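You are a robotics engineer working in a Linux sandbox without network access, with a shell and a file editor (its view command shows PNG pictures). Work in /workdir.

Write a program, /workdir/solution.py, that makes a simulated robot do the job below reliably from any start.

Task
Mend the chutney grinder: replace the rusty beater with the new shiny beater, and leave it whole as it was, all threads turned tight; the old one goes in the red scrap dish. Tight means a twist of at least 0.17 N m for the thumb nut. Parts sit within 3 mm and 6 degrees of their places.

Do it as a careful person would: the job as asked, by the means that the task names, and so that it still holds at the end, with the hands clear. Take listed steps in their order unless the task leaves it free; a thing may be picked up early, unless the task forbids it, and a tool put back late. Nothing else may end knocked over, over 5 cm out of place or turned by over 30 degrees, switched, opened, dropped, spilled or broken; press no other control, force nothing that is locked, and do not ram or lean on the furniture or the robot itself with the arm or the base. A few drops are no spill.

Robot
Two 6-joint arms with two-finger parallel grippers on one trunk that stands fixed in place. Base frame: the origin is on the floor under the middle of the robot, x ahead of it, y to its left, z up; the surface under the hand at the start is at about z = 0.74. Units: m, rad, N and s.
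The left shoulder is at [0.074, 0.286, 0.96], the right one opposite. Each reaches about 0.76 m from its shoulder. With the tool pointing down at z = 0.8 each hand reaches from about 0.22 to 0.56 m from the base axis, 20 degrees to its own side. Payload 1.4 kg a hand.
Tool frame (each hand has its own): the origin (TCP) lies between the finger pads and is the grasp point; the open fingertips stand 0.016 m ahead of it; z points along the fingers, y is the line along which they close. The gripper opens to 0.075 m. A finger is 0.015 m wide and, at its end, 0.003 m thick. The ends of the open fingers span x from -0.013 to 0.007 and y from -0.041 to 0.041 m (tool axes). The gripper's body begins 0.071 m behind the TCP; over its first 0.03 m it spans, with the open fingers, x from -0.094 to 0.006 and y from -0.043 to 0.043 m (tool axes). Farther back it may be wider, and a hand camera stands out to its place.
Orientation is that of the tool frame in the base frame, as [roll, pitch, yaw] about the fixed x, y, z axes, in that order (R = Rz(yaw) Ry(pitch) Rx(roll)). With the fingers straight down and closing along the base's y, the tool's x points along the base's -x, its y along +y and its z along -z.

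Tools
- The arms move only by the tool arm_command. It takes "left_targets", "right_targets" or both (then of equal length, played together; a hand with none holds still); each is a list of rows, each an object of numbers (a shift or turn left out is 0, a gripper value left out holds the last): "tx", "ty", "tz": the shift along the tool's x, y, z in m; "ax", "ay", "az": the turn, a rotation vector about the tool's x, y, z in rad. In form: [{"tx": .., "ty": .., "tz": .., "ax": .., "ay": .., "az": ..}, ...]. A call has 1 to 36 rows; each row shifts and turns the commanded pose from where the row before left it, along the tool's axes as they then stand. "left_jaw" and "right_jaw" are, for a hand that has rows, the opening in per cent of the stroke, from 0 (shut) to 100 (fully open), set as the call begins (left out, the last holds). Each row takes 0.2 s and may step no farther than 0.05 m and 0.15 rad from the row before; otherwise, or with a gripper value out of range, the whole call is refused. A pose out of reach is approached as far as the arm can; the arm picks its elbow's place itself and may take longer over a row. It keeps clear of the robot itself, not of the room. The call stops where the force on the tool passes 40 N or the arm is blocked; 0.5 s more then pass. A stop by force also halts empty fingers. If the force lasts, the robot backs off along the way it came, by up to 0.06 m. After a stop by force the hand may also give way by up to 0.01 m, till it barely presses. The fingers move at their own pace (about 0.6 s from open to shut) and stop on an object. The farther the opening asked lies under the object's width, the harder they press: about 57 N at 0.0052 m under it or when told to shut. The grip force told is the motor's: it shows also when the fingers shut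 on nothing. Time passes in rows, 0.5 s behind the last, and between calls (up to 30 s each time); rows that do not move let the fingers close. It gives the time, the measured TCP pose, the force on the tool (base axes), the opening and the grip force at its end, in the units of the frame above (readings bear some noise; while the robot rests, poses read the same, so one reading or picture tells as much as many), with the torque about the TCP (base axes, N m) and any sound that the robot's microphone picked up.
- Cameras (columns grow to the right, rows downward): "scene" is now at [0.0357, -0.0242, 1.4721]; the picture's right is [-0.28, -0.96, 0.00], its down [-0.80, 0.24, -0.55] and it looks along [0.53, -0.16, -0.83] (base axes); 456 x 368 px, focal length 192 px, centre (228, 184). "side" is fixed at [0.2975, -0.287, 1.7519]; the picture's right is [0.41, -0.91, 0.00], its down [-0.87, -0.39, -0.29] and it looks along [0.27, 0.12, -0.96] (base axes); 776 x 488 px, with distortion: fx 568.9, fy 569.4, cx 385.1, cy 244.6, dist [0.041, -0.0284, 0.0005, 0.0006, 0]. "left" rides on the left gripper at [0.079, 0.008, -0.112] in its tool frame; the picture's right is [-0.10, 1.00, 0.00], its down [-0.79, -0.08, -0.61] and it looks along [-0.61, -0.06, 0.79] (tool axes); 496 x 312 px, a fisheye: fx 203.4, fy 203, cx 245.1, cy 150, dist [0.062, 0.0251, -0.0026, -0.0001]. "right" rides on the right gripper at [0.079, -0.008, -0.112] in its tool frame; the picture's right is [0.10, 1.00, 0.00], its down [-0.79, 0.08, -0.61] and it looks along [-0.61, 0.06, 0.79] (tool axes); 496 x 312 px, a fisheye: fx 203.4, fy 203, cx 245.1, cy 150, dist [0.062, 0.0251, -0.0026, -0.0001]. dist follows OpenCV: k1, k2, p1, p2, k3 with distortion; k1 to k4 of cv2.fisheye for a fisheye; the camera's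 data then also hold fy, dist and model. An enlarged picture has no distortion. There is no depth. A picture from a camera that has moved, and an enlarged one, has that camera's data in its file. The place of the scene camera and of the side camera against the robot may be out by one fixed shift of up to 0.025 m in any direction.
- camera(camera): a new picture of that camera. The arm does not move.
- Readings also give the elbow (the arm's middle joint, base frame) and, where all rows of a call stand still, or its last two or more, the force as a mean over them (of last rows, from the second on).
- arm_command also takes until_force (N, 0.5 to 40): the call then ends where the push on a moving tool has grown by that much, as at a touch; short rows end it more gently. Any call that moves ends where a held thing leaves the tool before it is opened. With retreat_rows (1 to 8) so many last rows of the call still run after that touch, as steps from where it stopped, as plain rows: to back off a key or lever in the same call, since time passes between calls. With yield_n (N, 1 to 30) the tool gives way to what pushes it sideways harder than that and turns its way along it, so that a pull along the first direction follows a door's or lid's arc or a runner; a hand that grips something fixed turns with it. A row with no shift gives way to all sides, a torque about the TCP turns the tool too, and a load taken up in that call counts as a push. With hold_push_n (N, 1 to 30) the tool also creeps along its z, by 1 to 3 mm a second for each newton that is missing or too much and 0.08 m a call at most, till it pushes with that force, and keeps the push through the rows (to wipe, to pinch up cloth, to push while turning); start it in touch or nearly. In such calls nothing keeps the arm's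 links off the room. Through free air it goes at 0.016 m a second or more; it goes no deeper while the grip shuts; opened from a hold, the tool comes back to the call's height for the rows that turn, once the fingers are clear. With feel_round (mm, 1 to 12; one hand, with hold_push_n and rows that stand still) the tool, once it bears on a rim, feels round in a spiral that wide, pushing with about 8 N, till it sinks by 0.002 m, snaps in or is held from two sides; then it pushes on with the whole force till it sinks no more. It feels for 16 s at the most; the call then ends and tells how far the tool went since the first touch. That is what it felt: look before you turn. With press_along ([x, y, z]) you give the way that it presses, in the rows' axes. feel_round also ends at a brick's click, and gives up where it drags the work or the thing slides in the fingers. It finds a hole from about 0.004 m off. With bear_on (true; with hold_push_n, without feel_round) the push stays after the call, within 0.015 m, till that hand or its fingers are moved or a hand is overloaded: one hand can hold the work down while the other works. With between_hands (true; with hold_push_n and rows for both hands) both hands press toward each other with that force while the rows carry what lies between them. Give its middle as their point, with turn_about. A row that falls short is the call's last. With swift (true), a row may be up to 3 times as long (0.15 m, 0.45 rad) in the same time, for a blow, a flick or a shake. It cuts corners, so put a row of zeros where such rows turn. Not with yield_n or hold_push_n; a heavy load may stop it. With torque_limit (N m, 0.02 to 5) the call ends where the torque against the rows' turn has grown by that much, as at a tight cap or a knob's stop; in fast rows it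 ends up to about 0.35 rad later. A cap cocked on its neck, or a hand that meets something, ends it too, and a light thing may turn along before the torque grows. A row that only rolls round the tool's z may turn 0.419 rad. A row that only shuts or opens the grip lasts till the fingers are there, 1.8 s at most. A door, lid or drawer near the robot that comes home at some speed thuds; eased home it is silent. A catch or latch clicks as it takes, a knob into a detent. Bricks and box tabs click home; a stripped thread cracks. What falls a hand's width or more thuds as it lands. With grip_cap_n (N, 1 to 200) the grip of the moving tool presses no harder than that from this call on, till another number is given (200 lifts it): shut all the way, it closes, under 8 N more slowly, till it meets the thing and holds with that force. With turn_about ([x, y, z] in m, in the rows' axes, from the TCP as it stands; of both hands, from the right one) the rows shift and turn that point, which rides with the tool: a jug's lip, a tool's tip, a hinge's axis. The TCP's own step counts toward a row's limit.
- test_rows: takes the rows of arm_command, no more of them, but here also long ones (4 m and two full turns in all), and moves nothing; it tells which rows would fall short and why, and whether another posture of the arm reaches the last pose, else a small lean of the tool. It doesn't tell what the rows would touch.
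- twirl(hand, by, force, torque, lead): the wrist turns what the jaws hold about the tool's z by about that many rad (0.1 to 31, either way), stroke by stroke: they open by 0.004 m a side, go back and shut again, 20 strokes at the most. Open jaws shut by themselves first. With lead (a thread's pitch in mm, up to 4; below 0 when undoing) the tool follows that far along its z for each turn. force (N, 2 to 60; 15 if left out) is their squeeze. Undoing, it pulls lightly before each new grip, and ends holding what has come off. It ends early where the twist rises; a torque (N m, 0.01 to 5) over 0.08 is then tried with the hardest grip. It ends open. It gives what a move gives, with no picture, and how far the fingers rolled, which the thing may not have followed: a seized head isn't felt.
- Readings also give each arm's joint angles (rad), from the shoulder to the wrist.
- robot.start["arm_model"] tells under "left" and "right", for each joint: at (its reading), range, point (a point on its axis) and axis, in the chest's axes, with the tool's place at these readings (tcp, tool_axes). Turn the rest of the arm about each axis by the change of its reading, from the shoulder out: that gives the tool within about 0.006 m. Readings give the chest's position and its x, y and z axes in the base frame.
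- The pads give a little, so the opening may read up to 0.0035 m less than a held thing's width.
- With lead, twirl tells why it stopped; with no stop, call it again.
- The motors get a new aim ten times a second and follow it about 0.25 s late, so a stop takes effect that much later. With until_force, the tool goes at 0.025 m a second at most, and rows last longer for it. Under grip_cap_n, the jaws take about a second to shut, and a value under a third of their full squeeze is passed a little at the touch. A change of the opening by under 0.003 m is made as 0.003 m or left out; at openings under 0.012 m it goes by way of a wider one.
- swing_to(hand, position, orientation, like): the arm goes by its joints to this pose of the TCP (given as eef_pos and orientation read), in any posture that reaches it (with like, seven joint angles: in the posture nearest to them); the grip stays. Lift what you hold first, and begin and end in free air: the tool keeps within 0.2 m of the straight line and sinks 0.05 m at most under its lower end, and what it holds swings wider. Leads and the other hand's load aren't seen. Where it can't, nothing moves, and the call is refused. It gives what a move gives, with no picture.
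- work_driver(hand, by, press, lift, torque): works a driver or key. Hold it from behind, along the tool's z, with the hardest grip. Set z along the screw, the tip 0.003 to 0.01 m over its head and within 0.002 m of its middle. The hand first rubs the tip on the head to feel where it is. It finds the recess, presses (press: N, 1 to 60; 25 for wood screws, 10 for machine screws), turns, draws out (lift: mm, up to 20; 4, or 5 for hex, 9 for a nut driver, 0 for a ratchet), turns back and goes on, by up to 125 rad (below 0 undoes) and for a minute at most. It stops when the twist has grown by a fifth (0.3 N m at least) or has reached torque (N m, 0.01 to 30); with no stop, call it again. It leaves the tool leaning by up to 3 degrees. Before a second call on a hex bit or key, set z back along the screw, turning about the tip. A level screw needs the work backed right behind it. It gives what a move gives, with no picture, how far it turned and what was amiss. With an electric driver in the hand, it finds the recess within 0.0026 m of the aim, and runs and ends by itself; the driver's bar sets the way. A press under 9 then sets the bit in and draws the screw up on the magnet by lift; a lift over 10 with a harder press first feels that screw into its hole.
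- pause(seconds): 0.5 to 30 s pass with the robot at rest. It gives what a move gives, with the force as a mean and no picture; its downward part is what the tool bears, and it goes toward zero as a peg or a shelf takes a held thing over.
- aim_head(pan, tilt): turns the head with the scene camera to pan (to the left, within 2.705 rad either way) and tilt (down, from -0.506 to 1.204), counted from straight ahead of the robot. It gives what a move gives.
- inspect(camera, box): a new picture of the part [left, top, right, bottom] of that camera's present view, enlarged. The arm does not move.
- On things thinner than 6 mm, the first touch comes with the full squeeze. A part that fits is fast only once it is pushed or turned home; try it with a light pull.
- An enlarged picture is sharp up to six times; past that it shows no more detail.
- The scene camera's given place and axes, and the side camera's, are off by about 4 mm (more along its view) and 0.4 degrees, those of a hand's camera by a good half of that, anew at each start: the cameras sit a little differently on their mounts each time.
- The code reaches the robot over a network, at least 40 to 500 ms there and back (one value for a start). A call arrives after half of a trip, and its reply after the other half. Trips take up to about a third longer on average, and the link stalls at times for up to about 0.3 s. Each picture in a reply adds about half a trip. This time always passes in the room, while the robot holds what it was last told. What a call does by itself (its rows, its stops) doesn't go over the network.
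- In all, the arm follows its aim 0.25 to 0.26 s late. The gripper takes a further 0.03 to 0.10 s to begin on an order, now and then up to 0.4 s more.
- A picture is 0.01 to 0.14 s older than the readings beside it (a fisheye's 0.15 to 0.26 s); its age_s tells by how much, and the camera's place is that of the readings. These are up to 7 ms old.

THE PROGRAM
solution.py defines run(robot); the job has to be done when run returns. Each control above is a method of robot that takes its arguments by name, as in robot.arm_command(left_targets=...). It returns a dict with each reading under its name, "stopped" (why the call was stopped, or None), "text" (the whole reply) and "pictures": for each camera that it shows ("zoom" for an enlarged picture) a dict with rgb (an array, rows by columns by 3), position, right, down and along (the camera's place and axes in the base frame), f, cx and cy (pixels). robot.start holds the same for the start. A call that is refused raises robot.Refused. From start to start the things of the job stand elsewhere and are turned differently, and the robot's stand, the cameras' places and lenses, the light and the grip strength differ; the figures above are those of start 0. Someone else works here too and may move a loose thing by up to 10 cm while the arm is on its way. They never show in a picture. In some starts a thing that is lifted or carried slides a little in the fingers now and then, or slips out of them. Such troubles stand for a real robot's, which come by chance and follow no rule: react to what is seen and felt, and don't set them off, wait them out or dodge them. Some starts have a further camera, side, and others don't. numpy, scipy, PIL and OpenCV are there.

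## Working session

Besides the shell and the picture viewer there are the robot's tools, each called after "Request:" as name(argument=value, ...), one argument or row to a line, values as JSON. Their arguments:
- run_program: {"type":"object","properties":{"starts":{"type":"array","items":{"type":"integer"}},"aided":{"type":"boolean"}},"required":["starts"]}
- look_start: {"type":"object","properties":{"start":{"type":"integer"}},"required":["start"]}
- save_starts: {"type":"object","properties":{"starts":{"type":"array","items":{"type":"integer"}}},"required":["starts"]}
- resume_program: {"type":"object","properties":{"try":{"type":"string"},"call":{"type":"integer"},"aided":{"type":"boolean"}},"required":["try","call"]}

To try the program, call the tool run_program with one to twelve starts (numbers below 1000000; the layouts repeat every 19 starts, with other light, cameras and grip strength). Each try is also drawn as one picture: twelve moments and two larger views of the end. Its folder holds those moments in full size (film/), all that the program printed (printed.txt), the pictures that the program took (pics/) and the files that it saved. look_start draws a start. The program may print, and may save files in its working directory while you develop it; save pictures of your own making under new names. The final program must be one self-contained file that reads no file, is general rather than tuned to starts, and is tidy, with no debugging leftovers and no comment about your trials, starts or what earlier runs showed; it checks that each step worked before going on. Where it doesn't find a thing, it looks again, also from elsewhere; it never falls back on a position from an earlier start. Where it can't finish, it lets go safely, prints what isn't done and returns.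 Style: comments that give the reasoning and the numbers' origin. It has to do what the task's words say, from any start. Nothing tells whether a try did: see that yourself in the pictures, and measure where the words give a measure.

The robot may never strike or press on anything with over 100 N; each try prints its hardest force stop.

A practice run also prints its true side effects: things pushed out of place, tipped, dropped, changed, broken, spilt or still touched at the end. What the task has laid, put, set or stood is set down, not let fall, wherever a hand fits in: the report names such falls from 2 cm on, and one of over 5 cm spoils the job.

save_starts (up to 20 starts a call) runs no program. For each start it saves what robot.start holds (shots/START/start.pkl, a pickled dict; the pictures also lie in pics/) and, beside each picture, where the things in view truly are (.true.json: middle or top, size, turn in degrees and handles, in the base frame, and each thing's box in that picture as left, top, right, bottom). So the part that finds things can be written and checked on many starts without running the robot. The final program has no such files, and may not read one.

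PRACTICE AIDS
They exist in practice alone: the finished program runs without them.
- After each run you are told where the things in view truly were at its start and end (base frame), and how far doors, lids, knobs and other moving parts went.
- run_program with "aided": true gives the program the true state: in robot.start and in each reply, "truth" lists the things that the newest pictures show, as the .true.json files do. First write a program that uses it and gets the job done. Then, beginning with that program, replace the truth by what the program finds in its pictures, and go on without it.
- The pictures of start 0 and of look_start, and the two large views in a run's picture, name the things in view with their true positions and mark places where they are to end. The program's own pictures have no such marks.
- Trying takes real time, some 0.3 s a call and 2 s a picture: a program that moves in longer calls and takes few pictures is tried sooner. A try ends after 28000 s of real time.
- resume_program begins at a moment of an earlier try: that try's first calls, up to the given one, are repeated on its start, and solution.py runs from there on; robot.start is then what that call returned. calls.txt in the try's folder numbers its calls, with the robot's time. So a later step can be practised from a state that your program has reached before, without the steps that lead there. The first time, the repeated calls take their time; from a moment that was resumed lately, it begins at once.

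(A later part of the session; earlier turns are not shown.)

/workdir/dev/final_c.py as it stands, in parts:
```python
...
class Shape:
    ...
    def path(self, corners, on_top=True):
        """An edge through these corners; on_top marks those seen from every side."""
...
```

```bash
cd /workdir && python3 - <<'E'
import glob,os
from PIL import Image, ImageDraw
fs=sorted(glob.glob('runs/058_start71/pics/*_zoom.png'))
fs=fs[-24:]
W=Image.new('RGB',(6*220,4*220))
for i,f in enumerate(fs):
    im=Image.open(f).convert('RGB').resize((220,220)); im=im.point(lambda v:int(255*(v/255)**0.7)); ImageDraw.Draw(im).text((3,3),os.path.basename(f)[:3],fill=(255,0,0))
    W.paste(im,(i%6*220,i//6*220))
W.save('/tmp/m71.png')
E
```

```text
(no output)
```

View /tmp/m71.png

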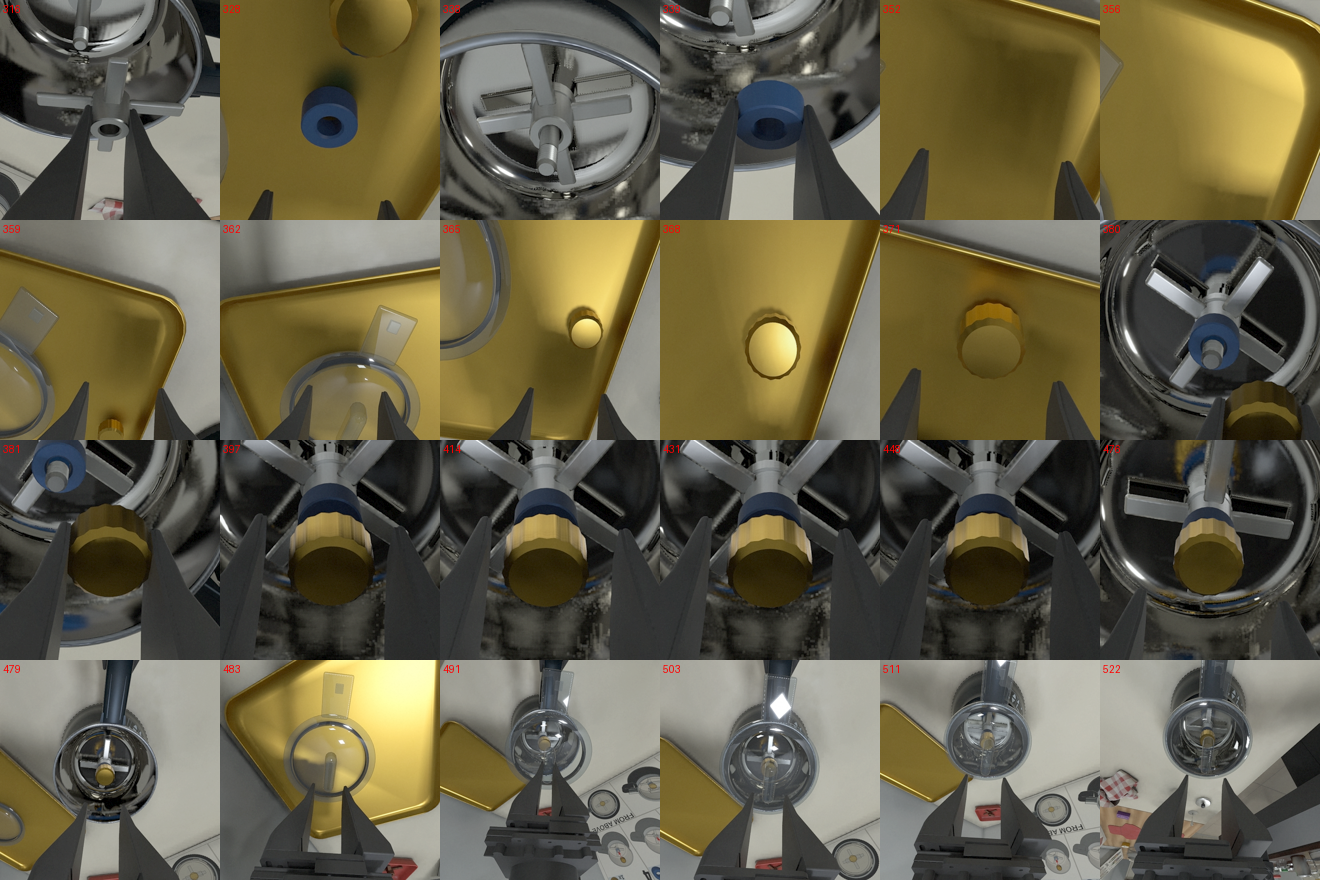

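```bash
cd /workdir && cmp solution.py runs/058_start82/solution.py && cmp solution.py dev/final_c.py && echo same; cat runs/058_start*/printed.txt | sort | uniq -c; python3 - <<'E'
import glob,os,json
from PIL import Image, ImageDraw
W=Image.new('RGB',(4*300,3*300))
for i,d in enumerate(sorted(glob.glob('runs/058_start*'))):
    L=[l.split()[3] for l in open(d+'/calls.txt')]
    zs=sorted(glob.glob(d+'/pics/*_zoom.png'))
    # the look that follows the last long run of small turning steps (the tightening)
    ins=[k for k,n in enumerate(L) if n=='inspect']
    runlen=lambda k:next(j for j in range(1,k) if L[k-j]!='arm_command')-1
    last=[j for j,k in enumerate(ins) if runlen(k)>=16][-1]
    im=Image.open(zs[last-len(ins)]).convert('RGB').resize((300,300)).point(lambda v:int(255*(v/255)**0.7))
    ImageDraw.Draw(im).text((3,3),d[-7:],fill=(255,0,0)); W.paste(im,(i%4*300,i//4*300))
W.save('/tmp/m12.png')
E
```

```text
same
     12 The grinder has its new beater and is shut again; the rusty beater lies in the scrap dish.
```

View /tmp/m12.png

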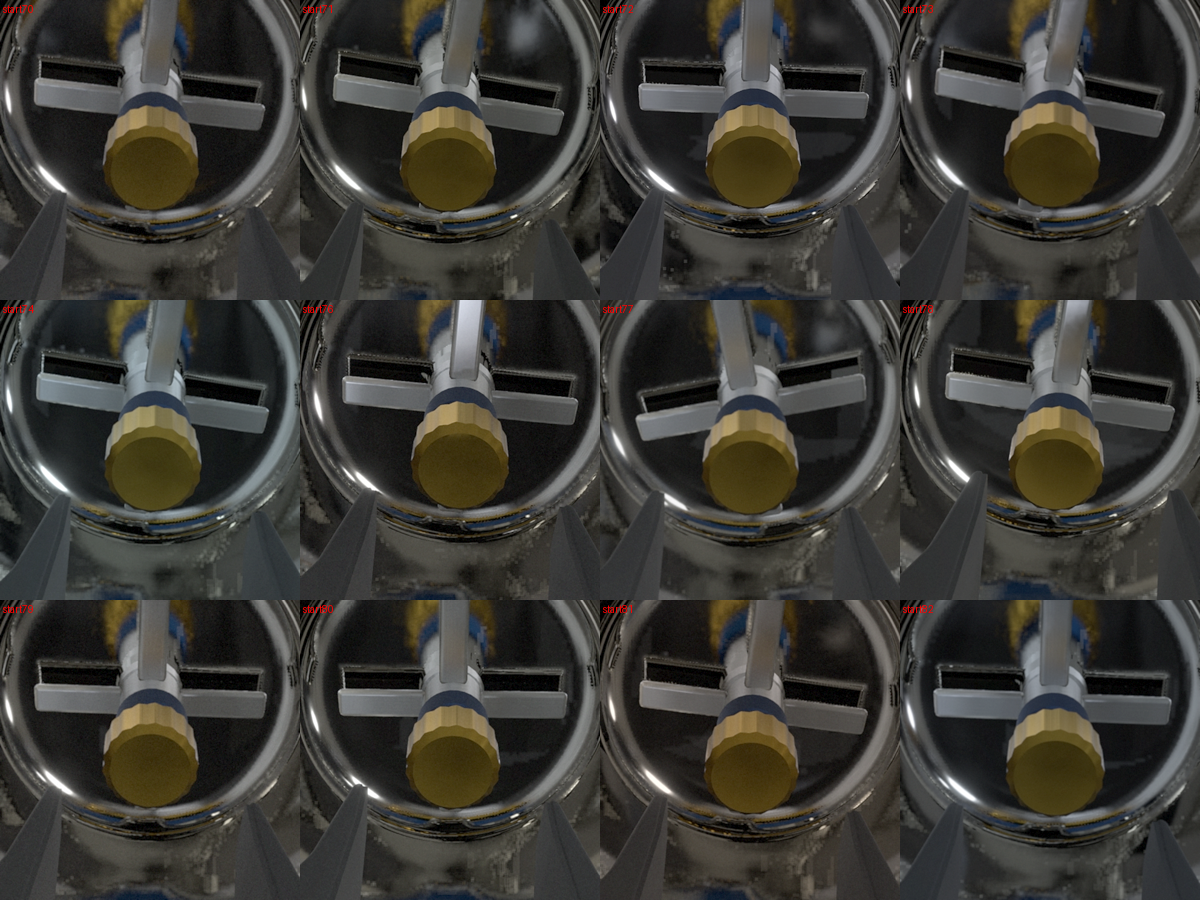

